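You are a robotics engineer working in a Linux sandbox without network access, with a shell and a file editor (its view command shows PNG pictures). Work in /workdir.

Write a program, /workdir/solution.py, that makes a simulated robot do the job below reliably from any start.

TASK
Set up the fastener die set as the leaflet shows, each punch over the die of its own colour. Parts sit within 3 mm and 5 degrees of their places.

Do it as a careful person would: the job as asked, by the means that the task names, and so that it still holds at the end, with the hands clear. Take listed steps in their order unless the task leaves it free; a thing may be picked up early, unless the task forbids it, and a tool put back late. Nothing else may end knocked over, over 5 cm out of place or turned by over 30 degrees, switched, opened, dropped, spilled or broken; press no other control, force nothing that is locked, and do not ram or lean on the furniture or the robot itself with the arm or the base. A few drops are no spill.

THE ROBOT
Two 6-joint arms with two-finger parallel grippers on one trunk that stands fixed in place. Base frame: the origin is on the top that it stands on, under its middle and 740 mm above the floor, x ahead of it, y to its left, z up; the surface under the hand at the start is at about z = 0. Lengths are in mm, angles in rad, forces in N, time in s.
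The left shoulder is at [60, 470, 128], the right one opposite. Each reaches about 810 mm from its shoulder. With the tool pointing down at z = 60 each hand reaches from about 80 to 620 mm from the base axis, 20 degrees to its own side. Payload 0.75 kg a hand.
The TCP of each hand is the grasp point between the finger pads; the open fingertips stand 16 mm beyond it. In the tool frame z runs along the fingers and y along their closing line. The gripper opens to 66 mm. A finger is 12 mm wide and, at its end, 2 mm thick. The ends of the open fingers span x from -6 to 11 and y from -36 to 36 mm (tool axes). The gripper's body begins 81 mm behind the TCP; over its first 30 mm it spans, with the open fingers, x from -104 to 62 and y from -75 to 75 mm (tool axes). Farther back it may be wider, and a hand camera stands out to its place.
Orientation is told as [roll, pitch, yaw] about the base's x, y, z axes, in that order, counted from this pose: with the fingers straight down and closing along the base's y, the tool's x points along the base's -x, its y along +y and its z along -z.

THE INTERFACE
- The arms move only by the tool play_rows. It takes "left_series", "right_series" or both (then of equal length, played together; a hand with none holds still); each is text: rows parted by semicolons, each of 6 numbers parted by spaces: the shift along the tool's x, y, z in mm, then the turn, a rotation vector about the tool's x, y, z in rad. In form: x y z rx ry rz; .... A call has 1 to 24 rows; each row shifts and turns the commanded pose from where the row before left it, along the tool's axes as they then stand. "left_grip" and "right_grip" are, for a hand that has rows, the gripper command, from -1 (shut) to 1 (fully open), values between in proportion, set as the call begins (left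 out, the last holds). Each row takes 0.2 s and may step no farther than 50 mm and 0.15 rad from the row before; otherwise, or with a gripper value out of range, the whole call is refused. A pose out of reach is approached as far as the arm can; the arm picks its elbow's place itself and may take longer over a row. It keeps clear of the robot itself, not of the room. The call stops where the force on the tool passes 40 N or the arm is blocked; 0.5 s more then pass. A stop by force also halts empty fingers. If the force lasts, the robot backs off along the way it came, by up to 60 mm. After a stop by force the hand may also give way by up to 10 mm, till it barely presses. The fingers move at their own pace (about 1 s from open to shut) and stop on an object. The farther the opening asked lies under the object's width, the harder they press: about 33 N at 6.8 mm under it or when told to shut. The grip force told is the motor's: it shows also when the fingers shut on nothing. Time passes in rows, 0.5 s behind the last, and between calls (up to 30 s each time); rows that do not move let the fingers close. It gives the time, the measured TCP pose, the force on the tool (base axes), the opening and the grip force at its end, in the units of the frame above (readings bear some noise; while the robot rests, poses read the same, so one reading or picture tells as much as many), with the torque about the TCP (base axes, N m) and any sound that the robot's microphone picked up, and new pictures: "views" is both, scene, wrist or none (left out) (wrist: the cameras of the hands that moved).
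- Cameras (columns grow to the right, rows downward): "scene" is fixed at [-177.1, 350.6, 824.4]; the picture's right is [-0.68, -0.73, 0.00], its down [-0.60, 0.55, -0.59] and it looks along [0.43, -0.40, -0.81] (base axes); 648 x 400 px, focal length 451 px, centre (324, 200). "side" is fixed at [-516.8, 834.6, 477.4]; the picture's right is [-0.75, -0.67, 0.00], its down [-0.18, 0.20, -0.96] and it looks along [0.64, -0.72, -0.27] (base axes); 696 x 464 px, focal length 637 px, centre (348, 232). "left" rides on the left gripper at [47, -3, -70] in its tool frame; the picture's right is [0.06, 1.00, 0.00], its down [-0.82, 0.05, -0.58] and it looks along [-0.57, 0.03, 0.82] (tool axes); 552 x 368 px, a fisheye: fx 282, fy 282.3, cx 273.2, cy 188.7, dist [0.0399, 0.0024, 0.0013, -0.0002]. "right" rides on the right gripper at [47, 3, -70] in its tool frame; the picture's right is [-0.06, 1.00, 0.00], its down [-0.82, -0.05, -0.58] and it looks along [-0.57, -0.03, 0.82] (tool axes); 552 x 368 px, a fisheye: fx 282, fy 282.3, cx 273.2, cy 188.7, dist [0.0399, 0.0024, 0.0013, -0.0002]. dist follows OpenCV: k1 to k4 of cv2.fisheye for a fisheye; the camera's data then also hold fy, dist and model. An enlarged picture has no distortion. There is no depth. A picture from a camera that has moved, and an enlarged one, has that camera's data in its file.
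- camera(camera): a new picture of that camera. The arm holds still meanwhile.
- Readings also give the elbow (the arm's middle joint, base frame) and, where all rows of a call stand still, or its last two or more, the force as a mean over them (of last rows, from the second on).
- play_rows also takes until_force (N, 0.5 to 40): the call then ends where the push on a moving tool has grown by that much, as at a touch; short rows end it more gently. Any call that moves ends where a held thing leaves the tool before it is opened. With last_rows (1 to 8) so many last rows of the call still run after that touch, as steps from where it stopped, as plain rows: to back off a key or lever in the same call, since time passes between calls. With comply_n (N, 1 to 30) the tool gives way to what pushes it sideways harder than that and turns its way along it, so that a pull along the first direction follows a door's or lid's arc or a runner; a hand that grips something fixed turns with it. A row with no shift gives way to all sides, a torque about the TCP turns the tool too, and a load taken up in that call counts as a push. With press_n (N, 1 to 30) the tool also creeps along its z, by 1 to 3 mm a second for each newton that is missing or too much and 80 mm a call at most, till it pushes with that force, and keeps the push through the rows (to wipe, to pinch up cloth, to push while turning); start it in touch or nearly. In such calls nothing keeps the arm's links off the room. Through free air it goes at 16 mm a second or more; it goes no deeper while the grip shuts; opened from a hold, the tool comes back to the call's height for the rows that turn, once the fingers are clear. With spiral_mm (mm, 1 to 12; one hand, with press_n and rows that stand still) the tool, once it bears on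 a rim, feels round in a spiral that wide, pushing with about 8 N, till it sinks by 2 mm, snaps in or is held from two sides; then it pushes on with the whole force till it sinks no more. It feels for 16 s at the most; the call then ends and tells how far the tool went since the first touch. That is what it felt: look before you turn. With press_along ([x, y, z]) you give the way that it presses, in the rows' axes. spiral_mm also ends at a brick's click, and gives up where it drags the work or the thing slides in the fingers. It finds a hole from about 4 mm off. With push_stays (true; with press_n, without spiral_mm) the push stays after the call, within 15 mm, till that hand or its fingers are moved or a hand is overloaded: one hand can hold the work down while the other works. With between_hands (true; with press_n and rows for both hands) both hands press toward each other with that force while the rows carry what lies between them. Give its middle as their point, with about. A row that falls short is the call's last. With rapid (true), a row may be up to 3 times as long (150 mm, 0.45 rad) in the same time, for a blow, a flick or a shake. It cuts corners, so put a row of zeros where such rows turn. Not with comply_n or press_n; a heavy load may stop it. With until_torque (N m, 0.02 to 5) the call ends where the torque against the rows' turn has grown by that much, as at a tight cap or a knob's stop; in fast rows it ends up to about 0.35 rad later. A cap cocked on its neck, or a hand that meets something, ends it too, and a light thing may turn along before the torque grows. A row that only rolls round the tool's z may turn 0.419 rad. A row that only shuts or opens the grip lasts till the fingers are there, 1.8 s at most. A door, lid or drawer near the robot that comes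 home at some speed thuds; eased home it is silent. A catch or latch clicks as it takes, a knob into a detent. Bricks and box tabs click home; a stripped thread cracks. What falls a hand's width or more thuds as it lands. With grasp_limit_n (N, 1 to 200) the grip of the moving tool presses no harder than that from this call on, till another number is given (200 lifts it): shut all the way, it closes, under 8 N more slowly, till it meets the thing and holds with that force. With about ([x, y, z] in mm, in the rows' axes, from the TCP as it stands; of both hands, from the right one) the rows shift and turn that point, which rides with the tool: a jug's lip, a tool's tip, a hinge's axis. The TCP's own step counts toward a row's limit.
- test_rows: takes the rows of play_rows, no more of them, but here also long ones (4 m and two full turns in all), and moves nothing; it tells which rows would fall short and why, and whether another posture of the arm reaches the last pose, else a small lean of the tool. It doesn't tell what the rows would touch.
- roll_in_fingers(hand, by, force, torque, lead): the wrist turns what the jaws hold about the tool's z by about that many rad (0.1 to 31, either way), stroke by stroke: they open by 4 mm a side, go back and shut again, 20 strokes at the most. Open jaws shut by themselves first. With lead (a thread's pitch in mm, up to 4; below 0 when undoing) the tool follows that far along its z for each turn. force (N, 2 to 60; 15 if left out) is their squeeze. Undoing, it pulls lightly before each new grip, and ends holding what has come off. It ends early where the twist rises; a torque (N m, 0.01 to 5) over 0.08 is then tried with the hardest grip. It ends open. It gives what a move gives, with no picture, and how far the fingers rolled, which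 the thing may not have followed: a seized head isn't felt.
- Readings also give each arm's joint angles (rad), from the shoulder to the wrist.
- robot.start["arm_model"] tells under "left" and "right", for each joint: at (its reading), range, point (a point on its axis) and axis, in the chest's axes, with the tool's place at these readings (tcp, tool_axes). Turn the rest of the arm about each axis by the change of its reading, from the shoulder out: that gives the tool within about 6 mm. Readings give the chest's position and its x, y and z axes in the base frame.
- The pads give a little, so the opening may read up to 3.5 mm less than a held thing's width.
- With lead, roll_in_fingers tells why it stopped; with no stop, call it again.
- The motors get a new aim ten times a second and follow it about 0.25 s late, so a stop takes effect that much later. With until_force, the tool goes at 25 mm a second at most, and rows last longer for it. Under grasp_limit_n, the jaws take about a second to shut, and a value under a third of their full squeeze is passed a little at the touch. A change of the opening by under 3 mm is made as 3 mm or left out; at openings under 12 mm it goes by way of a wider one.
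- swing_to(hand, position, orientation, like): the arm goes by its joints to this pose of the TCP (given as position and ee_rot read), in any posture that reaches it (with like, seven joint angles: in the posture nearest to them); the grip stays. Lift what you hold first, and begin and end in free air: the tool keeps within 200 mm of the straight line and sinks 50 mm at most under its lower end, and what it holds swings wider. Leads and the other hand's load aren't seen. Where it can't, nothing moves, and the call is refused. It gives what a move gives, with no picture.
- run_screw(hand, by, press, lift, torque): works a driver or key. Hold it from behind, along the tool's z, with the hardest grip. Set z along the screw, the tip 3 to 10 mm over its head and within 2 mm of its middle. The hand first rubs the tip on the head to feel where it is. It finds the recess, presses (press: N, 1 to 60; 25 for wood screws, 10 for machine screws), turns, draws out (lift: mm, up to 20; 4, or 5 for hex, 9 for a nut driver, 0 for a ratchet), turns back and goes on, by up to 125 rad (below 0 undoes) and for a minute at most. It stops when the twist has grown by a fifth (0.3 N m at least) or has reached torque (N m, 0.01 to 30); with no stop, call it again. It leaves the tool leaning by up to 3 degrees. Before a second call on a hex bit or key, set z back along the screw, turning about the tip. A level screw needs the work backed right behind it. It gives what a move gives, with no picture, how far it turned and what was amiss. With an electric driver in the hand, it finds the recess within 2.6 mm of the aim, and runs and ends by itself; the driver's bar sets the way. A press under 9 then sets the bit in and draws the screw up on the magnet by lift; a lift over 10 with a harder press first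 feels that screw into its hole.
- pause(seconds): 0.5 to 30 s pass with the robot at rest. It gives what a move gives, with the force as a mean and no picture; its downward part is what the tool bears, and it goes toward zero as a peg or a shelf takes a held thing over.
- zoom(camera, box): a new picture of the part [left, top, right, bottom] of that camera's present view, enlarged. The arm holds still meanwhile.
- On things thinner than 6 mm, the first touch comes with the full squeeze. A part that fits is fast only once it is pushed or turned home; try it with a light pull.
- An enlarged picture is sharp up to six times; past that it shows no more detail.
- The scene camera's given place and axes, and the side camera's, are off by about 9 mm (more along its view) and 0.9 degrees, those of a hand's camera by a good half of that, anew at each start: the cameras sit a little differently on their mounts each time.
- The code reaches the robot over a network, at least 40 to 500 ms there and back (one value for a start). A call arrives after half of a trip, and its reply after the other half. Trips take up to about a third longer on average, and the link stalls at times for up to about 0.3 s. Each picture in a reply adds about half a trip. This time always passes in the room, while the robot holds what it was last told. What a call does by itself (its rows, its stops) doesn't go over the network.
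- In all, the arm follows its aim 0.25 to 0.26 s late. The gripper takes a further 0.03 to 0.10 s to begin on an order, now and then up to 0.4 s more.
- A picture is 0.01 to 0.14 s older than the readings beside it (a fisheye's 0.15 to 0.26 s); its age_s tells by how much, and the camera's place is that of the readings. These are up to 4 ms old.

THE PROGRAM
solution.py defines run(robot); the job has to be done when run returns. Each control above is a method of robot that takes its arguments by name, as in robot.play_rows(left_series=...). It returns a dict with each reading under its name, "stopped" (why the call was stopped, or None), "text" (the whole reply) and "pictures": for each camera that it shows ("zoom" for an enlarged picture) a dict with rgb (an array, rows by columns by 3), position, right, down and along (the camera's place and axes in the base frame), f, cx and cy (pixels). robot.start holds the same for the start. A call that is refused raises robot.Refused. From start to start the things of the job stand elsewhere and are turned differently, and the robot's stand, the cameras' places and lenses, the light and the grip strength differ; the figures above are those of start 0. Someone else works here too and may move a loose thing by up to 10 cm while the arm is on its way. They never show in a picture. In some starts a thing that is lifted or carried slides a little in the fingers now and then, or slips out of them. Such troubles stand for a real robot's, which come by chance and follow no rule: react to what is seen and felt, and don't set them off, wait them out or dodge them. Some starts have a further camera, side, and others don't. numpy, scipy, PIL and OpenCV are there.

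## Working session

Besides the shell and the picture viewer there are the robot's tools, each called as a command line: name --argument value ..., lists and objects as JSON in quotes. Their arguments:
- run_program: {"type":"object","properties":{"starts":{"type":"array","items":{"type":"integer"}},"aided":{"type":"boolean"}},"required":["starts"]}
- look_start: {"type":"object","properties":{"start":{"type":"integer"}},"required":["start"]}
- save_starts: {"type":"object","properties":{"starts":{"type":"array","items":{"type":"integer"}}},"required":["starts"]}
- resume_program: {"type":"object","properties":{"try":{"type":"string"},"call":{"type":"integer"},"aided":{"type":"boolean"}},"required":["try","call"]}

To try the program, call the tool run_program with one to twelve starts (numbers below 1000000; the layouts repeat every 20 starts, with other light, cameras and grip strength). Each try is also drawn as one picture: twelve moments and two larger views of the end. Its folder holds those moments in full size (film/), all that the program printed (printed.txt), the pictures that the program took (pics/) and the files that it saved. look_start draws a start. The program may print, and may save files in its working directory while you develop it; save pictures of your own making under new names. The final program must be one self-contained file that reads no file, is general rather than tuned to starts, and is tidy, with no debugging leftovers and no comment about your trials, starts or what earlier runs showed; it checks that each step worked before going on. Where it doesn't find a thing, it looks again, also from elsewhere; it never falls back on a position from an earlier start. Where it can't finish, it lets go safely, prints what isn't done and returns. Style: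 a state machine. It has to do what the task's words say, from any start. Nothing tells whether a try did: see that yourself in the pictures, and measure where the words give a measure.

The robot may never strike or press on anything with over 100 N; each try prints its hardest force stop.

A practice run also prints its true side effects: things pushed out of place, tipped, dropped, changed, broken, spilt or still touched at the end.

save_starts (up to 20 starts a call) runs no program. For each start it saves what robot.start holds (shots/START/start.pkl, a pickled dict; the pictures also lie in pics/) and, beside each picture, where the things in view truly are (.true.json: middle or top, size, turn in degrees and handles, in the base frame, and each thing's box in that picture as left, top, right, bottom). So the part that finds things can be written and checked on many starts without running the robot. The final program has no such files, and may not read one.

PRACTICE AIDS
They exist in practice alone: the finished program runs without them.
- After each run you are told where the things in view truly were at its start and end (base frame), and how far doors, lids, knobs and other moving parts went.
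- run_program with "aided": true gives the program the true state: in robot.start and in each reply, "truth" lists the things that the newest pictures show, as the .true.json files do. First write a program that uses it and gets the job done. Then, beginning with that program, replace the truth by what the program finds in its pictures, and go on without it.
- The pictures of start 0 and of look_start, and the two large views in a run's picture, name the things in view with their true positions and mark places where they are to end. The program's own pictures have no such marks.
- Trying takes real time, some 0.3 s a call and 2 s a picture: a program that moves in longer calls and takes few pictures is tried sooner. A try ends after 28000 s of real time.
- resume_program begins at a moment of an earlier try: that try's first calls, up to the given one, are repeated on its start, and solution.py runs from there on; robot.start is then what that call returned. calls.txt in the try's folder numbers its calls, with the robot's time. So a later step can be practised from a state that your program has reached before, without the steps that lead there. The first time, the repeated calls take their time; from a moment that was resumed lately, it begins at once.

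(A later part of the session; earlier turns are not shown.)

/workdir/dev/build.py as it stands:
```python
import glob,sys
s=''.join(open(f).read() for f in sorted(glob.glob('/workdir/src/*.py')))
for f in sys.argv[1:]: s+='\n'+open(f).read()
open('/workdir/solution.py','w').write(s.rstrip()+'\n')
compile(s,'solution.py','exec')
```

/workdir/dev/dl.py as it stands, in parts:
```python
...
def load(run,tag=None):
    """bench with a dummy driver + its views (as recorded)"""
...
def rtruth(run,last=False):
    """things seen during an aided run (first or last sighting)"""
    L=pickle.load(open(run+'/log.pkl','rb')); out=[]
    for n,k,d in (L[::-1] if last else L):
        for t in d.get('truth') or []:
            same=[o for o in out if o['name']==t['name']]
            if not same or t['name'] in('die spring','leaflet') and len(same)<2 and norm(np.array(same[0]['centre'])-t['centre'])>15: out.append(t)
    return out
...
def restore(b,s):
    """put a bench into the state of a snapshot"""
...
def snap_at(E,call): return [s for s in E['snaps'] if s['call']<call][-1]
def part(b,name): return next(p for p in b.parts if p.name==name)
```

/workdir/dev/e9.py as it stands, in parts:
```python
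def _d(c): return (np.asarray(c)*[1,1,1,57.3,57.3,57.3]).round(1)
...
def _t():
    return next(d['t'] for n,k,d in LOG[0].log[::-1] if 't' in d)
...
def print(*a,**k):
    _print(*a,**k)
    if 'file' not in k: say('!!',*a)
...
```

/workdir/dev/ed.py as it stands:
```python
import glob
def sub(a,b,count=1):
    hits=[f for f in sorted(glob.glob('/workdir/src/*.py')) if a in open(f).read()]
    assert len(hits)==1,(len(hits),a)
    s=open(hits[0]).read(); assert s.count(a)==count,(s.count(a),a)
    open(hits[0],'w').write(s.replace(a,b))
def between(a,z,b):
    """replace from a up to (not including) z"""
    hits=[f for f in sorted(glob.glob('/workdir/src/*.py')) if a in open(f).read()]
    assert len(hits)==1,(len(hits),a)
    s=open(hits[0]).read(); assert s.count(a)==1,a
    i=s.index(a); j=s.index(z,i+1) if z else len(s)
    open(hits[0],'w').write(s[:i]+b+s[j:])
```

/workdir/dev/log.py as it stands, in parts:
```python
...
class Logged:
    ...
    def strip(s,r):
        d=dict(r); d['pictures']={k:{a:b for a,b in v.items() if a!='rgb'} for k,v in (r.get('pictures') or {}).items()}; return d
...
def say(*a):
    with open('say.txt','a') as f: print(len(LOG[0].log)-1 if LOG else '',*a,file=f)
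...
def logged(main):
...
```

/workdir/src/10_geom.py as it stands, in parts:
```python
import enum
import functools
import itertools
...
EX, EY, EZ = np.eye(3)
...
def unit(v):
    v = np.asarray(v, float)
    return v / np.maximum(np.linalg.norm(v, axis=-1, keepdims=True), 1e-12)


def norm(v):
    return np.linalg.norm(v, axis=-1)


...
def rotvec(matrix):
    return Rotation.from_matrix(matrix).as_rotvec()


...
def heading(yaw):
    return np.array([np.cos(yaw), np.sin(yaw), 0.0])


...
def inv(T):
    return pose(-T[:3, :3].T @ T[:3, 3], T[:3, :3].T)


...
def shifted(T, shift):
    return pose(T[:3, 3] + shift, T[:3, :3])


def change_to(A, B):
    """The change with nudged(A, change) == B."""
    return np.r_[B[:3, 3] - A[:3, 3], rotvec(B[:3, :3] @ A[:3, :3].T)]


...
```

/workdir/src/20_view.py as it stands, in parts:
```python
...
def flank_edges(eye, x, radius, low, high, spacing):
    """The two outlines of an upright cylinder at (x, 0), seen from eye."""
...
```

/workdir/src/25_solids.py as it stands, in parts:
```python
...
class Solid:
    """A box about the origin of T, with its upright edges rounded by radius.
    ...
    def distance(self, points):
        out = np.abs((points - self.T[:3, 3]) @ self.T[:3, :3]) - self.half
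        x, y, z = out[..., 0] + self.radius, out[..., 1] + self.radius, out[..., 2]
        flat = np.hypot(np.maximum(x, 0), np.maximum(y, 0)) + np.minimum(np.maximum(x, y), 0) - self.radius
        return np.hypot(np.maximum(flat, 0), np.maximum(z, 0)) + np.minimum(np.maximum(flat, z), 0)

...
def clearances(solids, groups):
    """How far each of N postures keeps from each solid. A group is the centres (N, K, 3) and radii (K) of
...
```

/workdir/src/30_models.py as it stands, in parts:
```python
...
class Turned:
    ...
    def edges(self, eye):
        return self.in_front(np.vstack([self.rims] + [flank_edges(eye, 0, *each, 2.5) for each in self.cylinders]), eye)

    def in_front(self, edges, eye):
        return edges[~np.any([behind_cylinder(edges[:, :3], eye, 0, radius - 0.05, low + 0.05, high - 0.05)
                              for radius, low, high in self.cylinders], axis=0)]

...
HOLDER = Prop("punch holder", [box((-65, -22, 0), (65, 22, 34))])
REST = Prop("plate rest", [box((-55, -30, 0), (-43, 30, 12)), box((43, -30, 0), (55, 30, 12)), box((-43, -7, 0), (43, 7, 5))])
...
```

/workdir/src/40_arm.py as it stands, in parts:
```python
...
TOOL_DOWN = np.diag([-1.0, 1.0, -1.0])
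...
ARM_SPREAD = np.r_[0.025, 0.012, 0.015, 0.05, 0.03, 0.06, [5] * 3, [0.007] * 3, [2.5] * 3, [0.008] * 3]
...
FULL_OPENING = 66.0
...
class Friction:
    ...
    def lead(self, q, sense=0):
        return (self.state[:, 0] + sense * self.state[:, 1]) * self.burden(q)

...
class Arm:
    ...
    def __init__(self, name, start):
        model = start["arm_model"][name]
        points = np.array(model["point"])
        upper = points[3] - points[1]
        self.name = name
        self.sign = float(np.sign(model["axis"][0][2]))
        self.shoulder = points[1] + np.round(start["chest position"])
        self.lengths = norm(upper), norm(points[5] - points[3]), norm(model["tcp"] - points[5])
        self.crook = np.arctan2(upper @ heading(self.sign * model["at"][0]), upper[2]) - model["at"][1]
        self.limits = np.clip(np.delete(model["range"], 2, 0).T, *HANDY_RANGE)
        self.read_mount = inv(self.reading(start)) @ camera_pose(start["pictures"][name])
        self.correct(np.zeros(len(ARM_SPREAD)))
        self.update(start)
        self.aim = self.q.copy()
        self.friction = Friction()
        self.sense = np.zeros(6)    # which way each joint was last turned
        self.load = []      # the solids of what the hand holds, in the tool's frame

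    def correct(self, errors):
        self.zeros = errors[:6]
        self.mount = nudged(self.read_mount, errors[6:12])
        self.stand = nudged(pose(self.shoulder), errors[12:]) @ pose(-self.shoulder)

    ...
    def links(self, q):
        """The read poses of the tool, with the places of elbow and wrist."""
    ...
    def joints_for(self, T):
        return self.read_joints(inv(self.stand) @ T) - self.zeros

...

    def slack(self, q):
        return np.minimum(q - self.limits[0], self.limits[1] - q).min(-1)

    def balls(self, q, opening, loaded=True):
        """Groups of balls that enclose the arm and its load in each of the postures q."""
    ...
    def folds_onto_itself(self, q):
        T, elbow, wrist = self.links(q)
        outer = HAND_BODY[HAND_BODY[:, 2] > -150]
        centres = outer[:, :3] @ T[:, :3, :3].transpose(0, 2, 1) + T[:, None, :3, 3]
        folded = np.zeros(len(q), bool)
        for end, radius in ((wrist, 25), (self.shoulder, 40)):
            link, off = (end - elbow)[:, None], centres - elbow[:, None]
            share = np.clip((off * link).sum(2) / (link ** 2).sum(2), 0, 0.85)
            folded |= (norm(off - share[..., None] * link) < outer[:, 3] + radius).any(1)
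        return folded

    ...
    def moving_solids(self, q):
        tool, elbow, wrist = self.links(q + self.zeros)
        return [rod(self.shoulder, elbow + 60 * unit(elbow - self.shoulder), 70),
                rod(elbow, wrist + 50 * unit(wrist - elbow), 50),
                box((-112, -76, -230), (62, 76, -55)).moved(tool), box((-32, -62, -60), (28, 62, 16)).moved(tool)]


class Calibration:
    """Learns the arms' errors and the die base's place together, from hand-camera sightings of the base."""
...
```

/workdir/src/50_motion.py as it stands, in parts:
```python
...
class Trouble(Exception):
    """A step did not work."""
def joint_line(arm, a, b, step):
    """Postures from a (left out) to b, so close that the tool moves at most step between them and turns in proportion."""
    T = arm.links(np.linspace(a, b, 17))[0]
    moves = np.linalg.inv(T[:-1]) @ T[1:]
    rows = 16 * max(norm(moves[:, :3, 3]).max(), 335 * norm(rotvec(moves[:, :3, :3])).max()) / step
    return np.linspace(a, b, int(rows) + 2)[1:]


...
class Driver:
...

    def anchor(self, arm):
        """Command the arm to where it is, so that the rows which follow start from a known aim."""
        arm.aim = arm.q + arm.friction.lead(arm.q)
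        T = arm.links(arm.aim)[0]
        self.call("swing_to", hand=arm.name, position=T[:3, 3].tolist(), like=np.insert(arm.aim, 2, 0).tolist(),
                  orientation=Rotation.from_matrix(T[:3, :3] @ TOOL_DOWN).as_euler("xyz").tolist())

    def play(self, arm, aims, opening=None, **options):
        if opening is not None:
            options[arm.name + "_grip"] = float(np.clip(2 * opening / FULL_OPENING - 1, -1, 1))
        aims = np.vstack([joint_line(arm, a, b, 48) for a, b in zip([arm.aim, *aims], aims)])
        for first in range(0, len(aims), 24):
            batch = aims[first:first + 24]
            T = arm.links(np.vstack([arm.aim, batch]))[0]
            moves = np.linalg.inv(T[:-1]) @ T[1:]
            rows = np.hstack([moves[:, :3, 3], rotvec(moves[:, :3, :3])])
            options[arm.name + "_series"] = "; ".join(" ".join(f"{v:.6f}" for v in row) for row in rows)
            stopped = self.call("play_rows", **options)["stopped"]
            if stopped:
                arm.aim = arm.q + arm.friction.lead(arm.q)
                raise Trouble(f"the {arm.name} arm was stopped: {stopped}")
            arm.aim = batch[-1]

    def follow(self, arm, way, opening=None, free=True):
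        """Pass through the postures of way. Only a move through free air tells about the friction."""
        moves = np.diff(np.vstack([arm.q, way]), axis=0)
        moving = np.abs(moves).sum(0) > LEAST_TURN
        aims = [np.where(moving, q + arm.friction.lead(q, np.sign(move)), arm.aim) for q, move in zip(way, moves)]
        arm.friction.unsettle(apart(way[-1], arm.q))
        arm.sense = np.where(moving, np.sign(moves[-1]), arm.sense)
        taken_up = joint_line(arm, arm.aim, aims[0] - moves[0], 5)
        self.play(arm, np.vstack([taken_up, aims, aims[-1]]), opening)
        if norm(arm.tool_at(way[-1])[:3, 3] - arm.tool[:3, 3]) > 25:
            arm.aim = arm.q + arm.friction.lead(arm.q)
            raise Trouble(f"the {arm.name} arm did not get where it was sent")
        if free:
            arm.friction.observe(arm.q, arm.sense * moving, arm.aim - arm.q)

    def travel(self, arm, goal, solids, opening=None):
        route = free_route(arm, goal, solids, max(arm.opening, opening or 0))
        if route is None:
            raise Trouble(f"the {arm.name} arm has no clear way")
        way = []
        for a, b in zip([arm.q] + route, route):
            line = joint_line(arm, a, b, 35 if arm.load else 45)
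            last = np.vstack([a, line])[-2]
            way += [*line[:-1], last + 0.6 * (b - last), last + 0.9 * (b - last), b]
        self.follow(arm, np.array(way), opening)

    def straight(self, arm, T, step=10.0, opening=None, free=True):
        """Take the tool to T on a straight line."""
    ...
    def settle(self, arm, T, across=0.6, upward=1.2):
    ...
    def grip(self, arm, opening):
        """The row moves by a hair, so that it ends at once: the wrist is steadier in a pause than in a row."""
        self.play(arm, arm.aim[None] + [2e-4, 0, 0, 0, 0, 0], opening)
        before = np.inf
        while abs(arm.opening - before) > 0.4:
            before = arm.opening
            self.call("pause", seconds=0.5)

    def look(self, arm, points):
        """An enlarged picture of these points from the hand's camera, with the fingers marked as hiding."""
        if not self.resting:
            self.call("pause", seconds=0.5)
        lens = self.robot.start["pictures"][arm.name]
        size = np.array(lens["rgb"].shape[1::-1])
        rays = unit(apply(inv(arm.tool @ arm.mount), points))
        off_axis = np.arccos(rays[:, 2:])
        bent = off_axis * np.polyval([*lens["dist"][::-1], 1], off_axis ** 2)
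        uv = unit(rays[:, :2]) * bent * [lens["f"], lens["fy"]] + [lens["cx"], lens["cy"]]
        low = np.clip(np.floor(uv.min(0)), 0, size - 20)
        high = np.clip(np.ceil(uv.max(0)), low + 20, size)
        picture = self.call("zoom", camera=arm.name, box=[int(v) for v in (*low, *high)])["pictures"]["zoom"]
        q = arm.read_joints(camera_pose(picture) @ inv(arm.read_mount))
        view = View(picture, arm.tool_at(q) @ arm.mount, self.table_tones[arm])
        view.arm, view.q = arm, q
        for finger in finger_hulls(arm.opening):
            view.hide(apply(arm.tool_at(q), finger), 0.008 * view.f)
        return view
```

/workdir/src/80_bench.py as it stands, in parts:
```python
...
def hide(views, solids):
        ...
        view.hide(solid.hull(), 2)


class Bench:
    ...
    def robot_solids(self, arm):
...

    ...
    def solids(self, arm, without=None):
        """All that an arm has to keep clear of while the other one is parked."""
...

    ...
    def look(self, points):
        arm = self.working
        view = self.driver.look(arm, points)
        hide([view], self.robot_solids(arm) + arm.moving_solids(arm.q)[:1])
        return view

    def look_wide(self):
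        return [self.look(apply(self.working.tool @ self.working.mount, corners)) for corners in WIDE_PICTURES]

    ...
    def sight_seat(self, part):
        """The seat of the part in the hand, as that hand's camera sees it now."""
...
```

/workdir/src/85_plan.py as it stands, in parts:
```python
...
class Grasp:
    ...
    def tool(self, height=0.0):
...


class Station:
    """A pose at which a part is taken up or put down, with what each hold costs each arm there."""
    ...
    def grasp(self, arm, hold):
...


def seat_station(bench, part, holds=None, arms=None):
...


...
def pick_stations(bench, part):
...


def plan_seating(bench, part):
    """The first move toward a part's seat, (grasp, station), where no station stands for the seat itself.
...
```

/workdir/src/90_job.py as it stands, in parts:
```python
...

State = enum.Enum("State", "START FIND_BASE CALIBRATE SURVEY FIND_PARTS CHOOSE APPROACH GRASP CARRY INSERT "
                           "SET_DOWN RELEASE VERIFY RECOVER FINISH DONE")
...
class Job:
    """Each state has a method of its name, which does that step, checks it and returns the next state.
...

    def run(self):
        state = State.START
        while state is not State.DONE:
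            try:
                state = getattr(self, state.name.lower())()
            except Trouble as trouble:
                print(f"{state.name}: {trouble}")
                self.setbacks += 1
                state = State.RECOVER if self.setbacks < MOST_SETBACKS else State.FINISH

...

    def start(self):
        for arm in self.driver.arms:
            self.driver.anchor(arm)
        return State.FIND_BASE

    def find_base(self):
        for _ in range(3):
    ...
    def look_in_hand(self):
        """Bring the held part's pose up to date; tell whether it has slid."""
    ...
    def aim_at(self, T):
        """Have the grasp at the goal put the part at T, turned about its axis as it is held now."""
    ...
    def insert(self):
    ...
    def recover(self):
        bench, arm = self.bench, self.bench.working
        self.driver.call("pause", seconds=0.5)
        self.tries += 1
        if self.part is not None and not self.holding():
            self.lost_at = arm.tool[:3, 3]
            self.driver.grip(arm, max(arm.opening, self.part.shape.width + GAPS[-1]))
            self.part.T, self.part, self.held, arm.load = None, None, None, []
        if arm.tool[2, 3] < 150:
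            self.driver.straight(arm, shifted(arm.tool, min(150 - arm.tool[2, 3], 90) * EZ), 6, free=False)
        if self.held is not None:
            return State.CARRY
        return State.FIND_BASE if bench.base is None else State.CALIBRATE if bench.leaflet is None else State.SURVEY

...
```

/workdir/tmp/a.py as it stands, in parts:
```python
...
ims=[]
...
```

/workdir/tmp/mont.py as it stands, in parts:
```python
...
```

View /workdir/tmp/v.png

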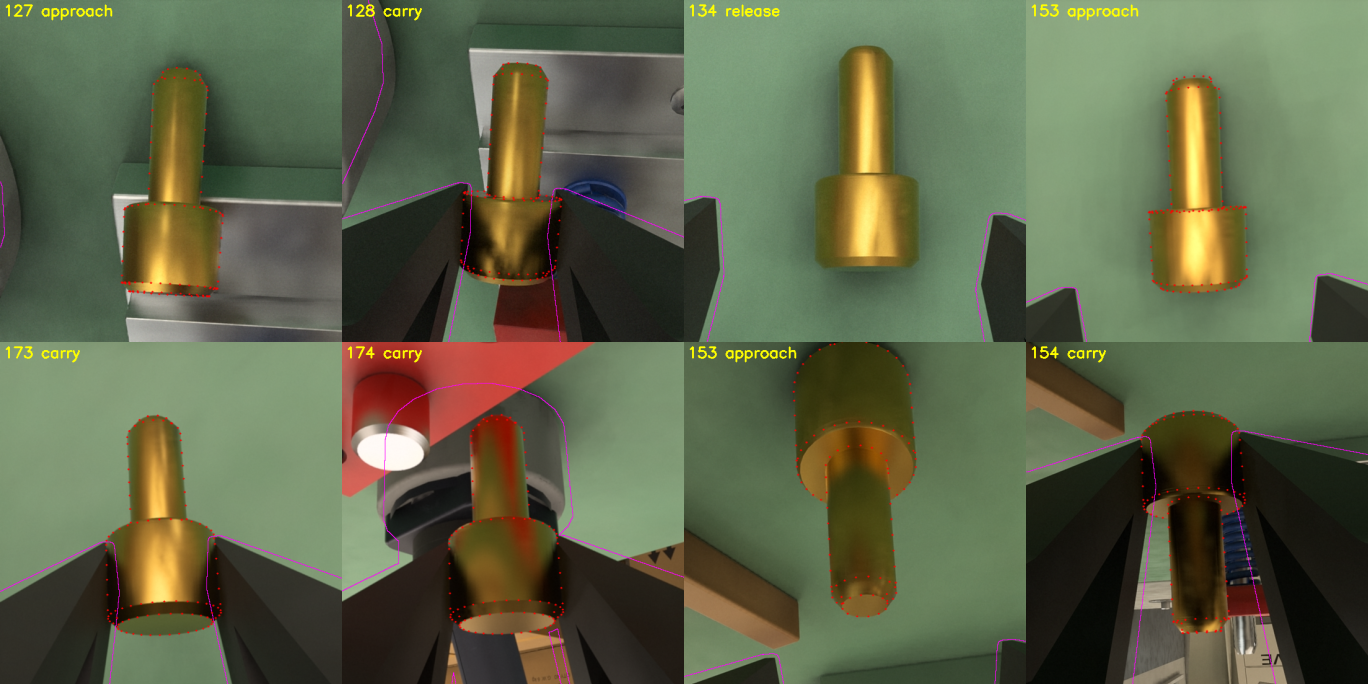

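```bash
cd /workdir && cat > tmp/g.py <<'EOF'
exec(open('dev/dl.py').read())
b,V,E=load('runs/013_start311',[0]); s=snap_at(E,563); restore(b,s); p=part(b,'eyelet punch'); a=b.arms[1]
g,st=plan_seating(b,p); print(g.hold,st.T,st.least[1].round(1))
print('pick',pick_stations(b,p)[0].least[1].round(1)); print('seat',seat_station(b,p).least[1].round(1))
s=snap_at(E,577); restore(b,s); print(inv(s['held']))
for h in (g.hold,inv(s['held'])):
    S=Station(b,p,st.T,holds=h[None],arms=[a]); print(S.least)
    G=st.grasp(a,np.argmin(norm((st.holds-g.hold).reshape(-1,16)))); q=a.joints_for(np.array([G.T@h,shifted(G.T@h,45*EZ)])); print(q,a.slack(q),clearances(b.solids(a,p),a.balls(q,25,False)).min(1),a.folds_onto_itself(q))
print([ (t['tilt'],t['centre']) for t in rtruth('runs/013_start315') if t['name']=='snap punch'])
EOF
python tmp/g.py;  F='learn\|== GRASP\|== CHOOSE\|== APPR\|== SURV\|== FIND\|== RECOV\|== CARRY'; grep -v "$F" runs/013_start315/say.txt | grep -A100 "plan snap punch" | grep -v "straight z=1[3-9]\|grip" | head -64 | cut -c1-130
```

```text
[[ 0.71  0.   -0.71  4.67]
 [ 0.    1.    0.    0.  ]
 [ 0.71  0.    0.71  0.71]
 [ 0.    0.    0.    1.  ]] [[   0.75   -0.43   -0.5    80.  ]
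 [  -0.43    0.25   -0.87 -150.  ]
 [   0.5     0.87    0.      9.42]
 [   0.      0.      0.      1.  ]] [inf inf inf inf inf inf inf inf inf 1.8 1.6 1.5 1.4 1.3 1.1 1.  0.9 0.8 0.7 0.8 0.9 1.  1.2 1.5 1.8 2.7 inf inf inf inf inf inf inf inf inf inf inf inf inf inf inf inf
 inf inf inf inf inf 2.2 1.6 1.3 1.1 1.  0.8 0.7 0.6 0.7 0.8 0.9 1.  1.1 1.2 1.4 1.5 1.6 inf inf inf inf inf inf inf inf]
pick [0.7 0.8 1.  1.2 1.6 1.9 2.2 2.4 2.7 3.1 inf inf inf inf inf inf inf inf inf inf inf inf inf inf inf inf inf inf inf inf inf inf inf inf inf inf inf inf inf inf inf inf
 inf inf inf inf inf inf inf inf inf inf inf inf inf inf inf inf inf inf inf inf inf 2.6 2.4 2.1 1.8 1.5 1.3 1.1 1.  0.8]
seat [inf inf inf inf inf inf inf inf inf inf inf inf inf inf inf inf inf inf inf inf inf 4.  2.6 2.5 2.4 2.3 2.1 1.9 1.8 1.6 1.4 1.2 1.  0.9 0.7 0.7 0.6 0.7 0.9 1.1 1.4 1.6
 1.8 1.9 2.1 2.2 2.4 2.6 3.  inf inf inf inf inf inf inf inf inf inf inf inf inf inf inf inf inf inf inf inf inf inf inf]
[[ 0.72  0.   -0.69  4.1 ]
 [ 0.    1.    0.01 -0.46]
 [ 0.69 -0.01  0.72  1.23]
 [ 0.    0.    0.    1.  ]]
[[1.63]]
[[1.38 0.59 1.67 0.23 1.61 0.27]
 [1.38 0.5  1.64 0.23 1.72 0.3 ]] [0.59 0.48] [ 1.75 17.3 ] [False False]
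[[inf]]
[[1.37 0.61 1.66 0.24 1.63 0.27]
 [1.37 0.52 1.63 0.24 1.74 0.3 ]] [0.57 0.46] [-2.39 17.97] [False False]
[(90, [261.0, -334.0, 9.0])]
520   plan snap punch right beta -70 open 29.0 stop None
523   sight snap punch v174 sup 0.55 seen 1.00 [-0.8  0.1  1.5 -1.2  1.2 -0.3]
524   straight z=42.2 [ 3.8  1.8  0.6  0.1 -0.3 -0.2] F [1.5 0.3 3.4]
525   straight z=42.2 [ 1.9  1.1  0.9  0.3 -0.2 -0.2] F [ 5.2  3.3 -1.7]
527   settle [ 1.1  0.1  0.5  0.3 -0.2 -0.2] F [ 6.5  4.3 -1.8]
530   settle [-0.1 -0.  -0.3 -0.3 -0.3  0.3] F [ 3.3  2.1 -1.3]
533   straight z=62.8 [ 3.7  3.   2.7  0.4 -0.5  0.4] F [-0.5 -1.2 -4.9]
535   sight snap punch v175 sup 0.58 seen 0.85 [ 0.4  0.1 -0.7  2.3 -2.2  0.6]
536   sight snap punch v176 sup 0.60 seen 0.85 [ 0.3  0.1 -0.4  2.5 -2.4  0.4]
537   sight snap punch v177 sup 0.58 seen 0.85 [ 0.3  0.1 -0.4  2.2 -2.2  0.6]
541   sight snap punch v178 sup 0.57 seen 0.81 [0.  0.1 0.1 0.1 0.5 0. ]
542   sight snap punch v179 sup 0.64 seen 0.81 [-3.7  3.2  0.   1.   1.  -0. ]
543   sight snap punch v180 sup 0.67 seen 0.79 [ 0.6 -0.5 -0.   0.9  0.5 -0. ]
544   sight snap punch v181 sup 0.66 seen 0.82 [-0.   0.1  0.  -0.3  0.2  0. ]
545   sight snap punch v182 sup 0.69 seen 0.81 [-0.3  0.2  0.1 -0.1 -0.1  0. ]
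546   sight snap punch v183 sup 0.63 seen 0.81 [ 0.5 -0.2 -0.1 -0.2  0.4  0. ]
549   sight snap punch v184 sup 0.62 seen 0.83 [-0.  -0.1  0.2 -0.1  0.1  0. ]
550   sight snap punch v185 sup 0.61 seen 0.82 [-0.3  0.   0.2  0.1 -0.3  0. ]
551   sight snap punch v186 sup 0.60 seen 0.80 [ 0.4 -0.5  0.1  0.1  0.2 -0. ]
551 == INSERT snap punch t=906 cpu=63
552   straight z=122.7 [-2.8 -2.7 -3.3 -0.4  0.1  0.2] F [0.5 1.8 2.5]
554   seat v187 [-0.1 -0.1 -0.7 -0.  -0.  -0.2]
555   sight snap punch v188 sup 0.62 seen 0.83 [ 0.1 -0.1 -0.2  0.   0.   0. ]
556   sight snap punch v189 sup 0.63 seen 0.84 [-0.2  0.3 -0.2  0.1 -0.1  0. ]
557   sight snap punch v190 sup 0.65 seen 0.83 [-0.7  0.5 -0.2  0.2 -0.2  0. ]
558   straight z=117.0 [-1.3 -0.6 -0.7 -0.1  0.   0.3] F [-6.9 -9.4  0.4]
564   settle [ 0.2 -0.   0.7  0.  -0.   0.4] F [-7.7 -9.6  0.7]
565   straight z=108.0 [-0.3 -0.8  6.   0.4  0.5  0. ] F [ 0.8 -0.7  7.3]
565 !! INSERT: the snap punch did not slide into its seat
569   sight snap punch v191 sup 0.64 seen 0.79 [ 0.1  0.1 -0.   0.2 -0.1  0. ]
570   sight snap punch v192 sup 0.61 seen 0.78 [ 4.2 -3.5 -0.  -0.2 -0.4  0. ]
571   sight snap punch v193 sup 0.62 seen 0.79 [ 4.5 -3.9  0.   0.1 -0.3  0. ]
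574   sight snap punch v194 sup 0.66 seen 0.81 [-0.2 -0.2 -0.3 -0.4  0.2  0. ]
575   sight snap punch v195 sup 0.62 seen 0.81 [ 4.2 -4.1 -0.3 -0.4 -0.2 -0. ]
576   sight snap punch v196 sup 0.59 seen 0.81 [ 0.4 -0.6 -0.4 -0.3  0.5 -0. ]
576 == INSERT snap punch t=933 cpu=67
577   straight z=122.7 [-1.2 -1.6 -3.1 -0.5  0.3 -0.1] F [0.5 1.9 1.9]
579   seat v197 [-0.3  0.5 -0.7 -0.1 -0.  -0. ]
580   sight snap punch v198 sup 0.62 seen 0.84 [-0.   0.3  0.3  0.2  0.   0. ]
581   sight snap punch v199 sup 0.65 seen 0.83 [-0.4  0.6  0.3  0.2 -0.1  0. ]
582   sight snap punch v200 sup 0.65 seen 0.83 [-0.9  1.   0.4  0.3 -0.1  0. ]
583   settle [-0.2 -0.3 -1.2 -0.1  0.3 -0.1] F [-3.6 -3.1  1.3]
584   straight z=108.0 [ 0.2  0.5  5.9  0.7  0.6 -0.2] F [-0.2  1.   5.4]
584 !! INSERT: the snap punch did not slide into its seat
588   sight snap punch v201 sup 0.63 seen 0.77 [-0.2 -0.1  0.2 -0.2  0.1  0. ]
589   sight snap punch v202 sup 0.68 seen 0.77 [-0.5  0.1  0.2 -0.  -0.2  0. ]
590   sight snap punch v203 sup 0.67 seen 0.77 [ 3.8 -3.7  0.2  0.  -0.4  0. ]
593   sight snap punch v204 sup 0.64 seen 0.82 [ 0.  -0.1 -0.1  0.1 -0.   0. ]
594   sight snap punch v205 sup 0.57 seen 0.81 [ 0.6 -0.6 -0.2  0.5 -0.5  0. ]
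595   sight snap punch v206 sup 0.64 seen 0.81 [-0.3  0.2 -0.2  0.5 -0.4  0. ]
595 == INSERT snap punch t=953 cpu=70
596   straight z=122.5 [-1.5  0.4 -0.4  0.1  0.3  0. ] F [2.4 0.5 2.3]
598   seat v207 [-0.1 -0.2 -0.6 -0.  -0.  -0.2]
599   sight snap punch v208 sup 0.64 seen 0.84 [ 0.1 -0.3 -0.   0.   0.1  0. ]
600   sight snap punch v209 sup 0.65 seen 0.83 [-0.4  0.  -0.  -0.1 -0.2  0. ]
601   sight snap punch v210 sup 0.58 seen 0.81 [ 3.5 -3.4  0.1 -0.7 -0.2 -0. ]
602   straight z=117.1 [ 0.3 -0.6  0.1 -0.1 -0.   0. ] F [0.4 0.2 3. ]
604   settle [ 0.3  0.2 -0.5  0.3  0.3 -0.1] F [1.6 1.8 2.7]
605   straight z=108.1 [-0.7  0.5  5.4  0.6  0.1  0.2] F [-0.5 -2.   6.6]
605 !! INSERT: the snap punch did not slide into its seat
609   sight snap punch v211 sup 0.64 seen 0.71 [ 0.1 -0.1  0.5  0.   0.4  0. ]
610   sight snap punch v212 sup 0.67 seen 0.69 [ 3.8 -3.3  0.6 -0.3 -0.4  0. ]
611   sight snap punch v213 sup 0.65 seen 0.70 [ 3.9 -3.5  0.5 -0.  -0.5  0. ]
614   sight snap punch v214 sup 0.61 seen 0.76 [ 0.1  0.4  0.1 -0.1 -0.1  0. ]
```

```bash
cd /workdir && grep -B3 "not stay\|not where" runs/013_start315/say.txt | grep "sight snap"; python tmp/a.py 013_start315:174,175,178,188,191,199,207,212
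```

```text
646   sight snap punch v227 sup 0.54 seen 1.00 [ 1.6  0.7  1.5 -1.3  0.7 -0.3]
687   sight snap punch v246 sup 0.48 seen 1.00 [-0.  -0.2  1.2  0.8 -0.5  0.2]
728   sight snap punch v265 sup 0.49 seen 1.00 [-0.2 -0.4  1.4  0.6 -0.3  0. ]
775   sight snap punch v284 sup 0.51 seen 1.00 [-0.3 -0.1  0.3  0.9 -0.5 -0. ]
```

View /workdir/tmp/v.png

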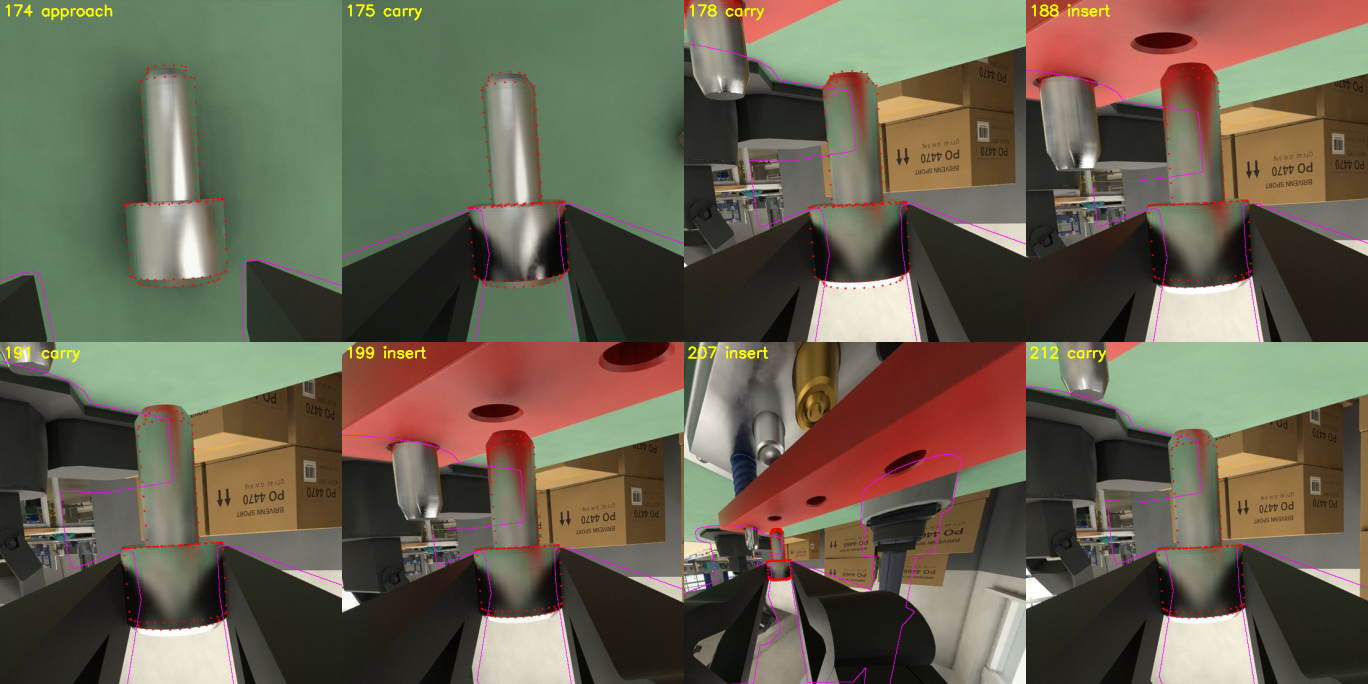

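```bash
cd /workdir && python - <<'EOF'
exec(open('dev/ed.py').read())
# ---- driver
between('''    def anchor(self, arm):''','''    def follow(''','''    def anchor(self, arm):
        """Command the arm to where it is. Rows only add to the robot's command, which drifts from the aim kept here."""
        arm.aim, arm.sense = arm.easy_aim(), np.zeros(6)
        T = arm.links(arm.aim)[0]
        with contextlib.suppress(Trouble):
            self.call("swing_to", hand=arm.name, position=T[:3, 3].tolist(), like=np.insert(arm.aim, 2, 0).tolist(),
                      orientation=Rotation.from_matrix(T[:3, :3] @ TOOL_DOWN).as_euler("xyz").tolist())

    def play(self, arm, aims, opening=None):
        options = {} if opening is None else {arm.name + "_grip": float(np.clip(2 * opening / FULL_OPENING - 1, -1, 1))}
        aims = np.vstack([joint_line(arm, a, b, 48) for a, b in zip([arm.aim, *aims], aims)])
        for first in range(0, len(aims), 24):
            batch = aims[first:first + 24]
            T = arm.links(np.vstack([arm.aim, batch]))[0]
            moves = np.linalg.inv(T[:-1]) @ T[1:]
            rows = np.hstack([moves[:, :3, 3], rotvec(moves[:, :3, :3])])
            options[arm.name + "_series"] = "; ".join(" ".join(f"{v:.6f}" for v in row) for row in rows)
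            reply = self.call("play_rows", **options)
            short = "out of reach" in reply["text"]
            if short:
                arm.barred.append(arm.q)
            if short or reply["stopped"]:
                arm.aim = arm.easy_aim()
                raise Trouble(f"the {arm.name} arm was stopped: {reply['stopped'] or 'out of reach'}")
            arm.aim = batch[-1]

''')
sub('''            arm.aim = arm.q + arm.friction.lead(arm.q)
            raise Trouble(f"the {arm.name} arm did not get''','''            raise Trouble(f"the {arm.name} arm did not get''')
sub('''        way = []
        for a, b in zip([arm.q] + route, route):''','''        self.anchor(arm)
        way = []
        for a, b in zip([arm.q] + route, route):''')
sub('''arm.aim[None] + [2e-4, 0, 0, 0, 0, 0], opening)''','''arm.easy_aim()[None], opening)''')
sub('''        """The row moves by a hair, so that it ends at once: the wrist is steadier in a pause than in a row."""
''','''        """Open or shut the fingers, with the arm eased so that it neither sinks nor springs aside."""
''')
sub('''    def slack(self, q):''','''    def easy_aim(self):
        """The command under which the arm stays where it is and pushes on nothing."""
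        return self.q + self.friction.lead(self.q)

    def slack(self, q):''')
sub('''        self.load = []      # the solids''','''        self.barred = []    # postures beyond which the robot would not go
        self.load = []      # the solids''')
sub('''        folded = np.zeros(len(q), bool)
''','''        folded = (np.abs(q[:, None] - np.reshape(self.barred, (-1, 6))) < [0.15, 0.1, 0.1, 0.3, 0.2, 0.5]).all(2).any(1)
''')
sub("import enum\n","import contextlib\nimport enum\n")
sub('''    def look(self, arm, points):''','''    def feel_for_hole(self, arm, force):
        """Let the robot press the held part down and feel round in a spiral."""
        self.call("play_rows", press_n=force, spiral_mm=6, press_along=(-arm.tool[2, :3]).tolist(),
                  **{arm.name + "_series": "0 0 0 0 0 0"})
        self.anchor(arm)

    def look(self, arm, points):''')
# ---- looks: only what is nearer hides
sub('''        hide([view], self.robot_solids(arm) + arm.moving_solids(arm.q)[:1])
''','''        eye = view.T[:3, 3]
        hide([view], [solid for solid in self.robot_solids(arm) + arm.moving_solids(arm.q)[:1]
                      if solid.distance(eye) < norm(points.mean(0) - eye)])
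''')
sub('''self.working.tool @ self.working.mount, corners))''','''self.working.tool @ self.working.mount, 2000 * corners))''')
sub('''        return self.in_front(np.vstack([self.rims] + [''','''        rims = self.rims[np.abs((unit(eye - self.rims[:, :3]) * self.rims[:, 3:]).sum(1)) < 0.88]
        return self.in_front(np.vstack([rims] + [''')
sub('''flank_edges(eye, 0, *each, 2.5)''','''flank_edges(eye, 0, *each, 2)''')
sub('''    def start(self):
        for arm in self.driver.arms:
            self.driver.anchor(arm)
        return State.FIND_BASE

''','')
sub('"START FIND_BASE','"FIND_BASE')
sub('''    def run(self):
        state = State.START
''','''    def run(self, state=State.FIND_BASE):
''')
sub('''        self.driver.call("pause", seconds=0.5)
        self.tries += 1
''','''        self.driver.call("pause", seconds=0.5)
        self.driver.anchor(arm)
        self.tries += 1
''')
EOF
cat > dev/resume.py <<'EOF'
def resumed(robot):
    import json,glob
    run,call=json.load(open('/workdir/tmp/resume.json')); run='/workdir/runs/'+run
    L=pickle.load(open(run+'/log.pkl','rb')); V,E=pickle.load(open(run+'/views.pkl','rb')); st=L[0][2]
    for h in ('left','right'): st['pictures'][h]['rgb']=cv2.imread(sorted(glob.glob(run+'/pics/*_%s.png'%h))[0])[:,:,::-1]
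    robot.start=st; robot.log[0]=('start',{},robot.strip(st)); job=Job(robot); b=job.bench; s=[s for s in E['snaps'] if s['call']==call and s['state']=='choose'][0]
    b.calibration=Calibration(b.arms,s['base']); b.calibration.x=s['x']
    for a,e in zip(b.arms,s['x'][3:].reshape(2,-1)): a.correct(e*ARM_SPREAD)
    b.base,b.leaflet,b.bare=s['base'],s['leaflet'],s['bare']; b.wood={p:s['wood'][p.name] for p in (HOLDER,REST) if p.name in s['wood']}
    b.beyond=[Solid(T,h,opaque=False) for T,h in s['beyond']]
    for p,(T,se) in zip(b.parts,s['parts']): p.T,p.seated=T,se
    b.working=b.arms[s['working']=='right']; job.driver.call('pause',seconds=.5)
    return job
run=logged(lambda robot: resumed(robot).run(State.CHOOSE))
EOF
cat > dev/e10.py <<'EOF'
_r=np.random.default_rng(1)
def _insert(self):
    driver, part, leave, arm = self.driver, self.part, self.leave, self.take.arm
    say('== INSERT',part.name)
    driver.straight(arm, leave.tool(part.depth + 8), 5)
    self.aim_at(self.bench.sight_seat(part)); self.look_in_hand(); self.aim_at(leave.T)
    for k in range(3):
        off=heading(_r.uniform(0,6.3))*(2.5 if 'die' in part.name else 3.5)*(k<2)
        driver.settle(arm, shifted(leave.tool(part.depth + 3),off), 0.5, 1.3)
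        driver.straight(arm, shifted(leave.tool(part.depth-6),off), 2, free=False)
        if change_to(leave.tool(part.depth-6), arm.tool)[2] > 3.5:
            say('>> before',part.name,_d(change_to(leave.tool(),arm.tool))); t=_t()
            r=driver.call("play_rows", press_n=8, spiral_mm=6, press_along=(-arm.tool[2, :3]).tolist(), **{arm.name + "_series": "0 0 0 0 0 0"})
            say('>> after',_d(change_to(leave.tool(),arm.tool)),arm.force,'dt %.1f'%(_t()-t),r['stopped'],[l[:200] for l in r['text'].split('\n') if not l.startswith(('left_','right_','chest','t:','truth','right joints'))])
            driver.anchor(arm); say('>> anchored',_d(change_to(leave.tool(),arm.tool)),arm.force)
        else: say('>> went in',part.name,off.round(1))
        if k<2:
            driver.straight(arm, leave.tool(part.depth + 6), 3, free=False); self.look_in_hand(); self.aim_at(leave.T)
    for height in [*np.arange(part.depth - 20, 3, -14), -1]:
        driver.straight(arm, leave.tool(height), 2, free=False)
    return State.RELEASE
Job.insert=_insert
EOF
echo '["012_start303",184]' > tmp/resume.json; python dev/build.py dev/log.py dev/e9.py dev/resume.py dev/e10.py; sed -n 183,187p runs/012_start303/calls.txt | cut -c1-100
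```

```text
183 339.8 s pause
184 339.9 s zoom
185 348.1 s play_rows
186 349.3 s pause
187 349.4 s zoom
```

```bash
cd /workdir && ls && ls runs | tail -30 && wc -l src/* && cat dev/e10.py dev/resume.py tmp/resume.json
```

```text
bak
dev
pics
runs
shots
solution.py
src
start0
tmp
009_start108
009_start110
009_start111
009_start113
009_start115
010_start202
010_start203
010_start205
010_start208
010_start211
010_start213
010_start215
010_start217
011_start222
011_start226
011_start228
011_start230
011_start231
011_start232
011_start233
011_start234
011_start235
011_start239
012_start300
012_start303
013_start300
013_start302
013_start306
013_start311
013_start315
   93 src/10_geom.py
  273 src/20_view.py
   82 src/25_solids.py
  151 src/30_models.py
  231 src/40_arm.py
  203 src/50_motion.py
  189 src/60_find.py
  283 src/80_bench.py
  135 src/85_plan.py
  244 src/90_job.py
 1884 total
_r=np.random.default_rng(1)
def _insert(self):
    driver, part, leave, arm = self.driver, self.part, self.leave, self.take.arm
    say('== INSERT',part.name)
    driver.straight(arm, leave.tool(part.depth + 8), 5)
    self.aim_at(self.bench.sight_seat(part)); self.look_in_hand(); self.aim_at(leave.T)
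    for k in range(3):
        off=heading(_r.uniform(0,6.3))*(2.5 if 'die' in part.name else 3.5)*(k<2)
        driver.settle(arm, shifted(leave.tool(part.depth + 3),off), 0.5, 1.3)
        driver.straight(arm, shifted(leave.tool(part.depth-6),off), 2, free=False)
        if change_to(leave.tool(part.depth-6), arm.tool)[2] > 3.5:
            say('>> before',part.name,_d(change_to(leave.tool(),arm.tool))); t=_t()
            r=driver.call("play_rows", press_n=8, spiral_mm=6, press_along=(-arm.tool[2, :3]).tolist(), **{arm.name + "_series": "0 0 0 0 0 0"})
            say('>> after',_d(change_to(leave.tool(),arm.tool)),arm.force,'dt %.1f'%(_t()-t),r['stopped'],[l[:200] for l in r['text'].split('\n') if not l.startswith(('left_','right_','chest','t:','truth','right joints'))])
            driver.anchor(arm); say('>> anchored',_d(change_to(leave.tool(),arm.tool)),arm.force)
        else: say('>> went in',part.name,off.round(1))
        if k<2:
            driver.straight(arm, leave.tool(part.depth + 6), 3, free=False); self.look_in_hand(); self.aim_at(leave.T)
    for height in [*np.arange(part.depth - 20, 3, -14), -1]:
        driver.straight(arm, leave.tool(height), 2, free=False)
    return State.RELEASE
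Job.insert=_insert
def resumed(robot):
    import json,glob
    run,call=json.load(open('/workdir/tmp/resume.json')); run='/workdir/runs/'+run
    L=pickle.load(open(run+'/log.pkl','rb')); V,E=pickle.load(open(run+'/views.pkl','rb')); st=L[0][2]
    for h in ('left','right'): st['pictures'][h]['rgb']=cv2.imread(sorted(glob.glob(run+'/pics/*_%s.png'%h))[0])[:,:,::-1]
    robot.start=st; robot.log[0]=('start',{},robot.strip(st)); job=Job(robot); b=job.bench; s=[s for s in E['snaps'] if s['call']==call and s['state']=='choose'][0]
    b.calibration=Calibration(b.arms,s['base']); b.calibration.x=s['x']
    for a,e in zip(b.arms,s['x'][3:].reshape(2,-1)): a.correct(e*ARM_SPREAD)
    b.base,b.leaflet,b.bare=s['base'],s['leaflet'],s['bare']; b.wood={p:s['wood'][p.name] for p in (HOLDER,REST) if p.name in s['wood']}
    b.beyond=[Solid(T,h,opaque=False) for T,h in s['beyond']]
    for p,(T,se) in zip(b.parts,s['parts']): p.T,p.seated=T,se
    b.working=b.arms[s['working']=='right']; job.driver.call('pause',seconds=.5)
    return job
run=logged(lambda robot: resumed(robot).run(State.CHOOSE))
["012_start303",184]
```

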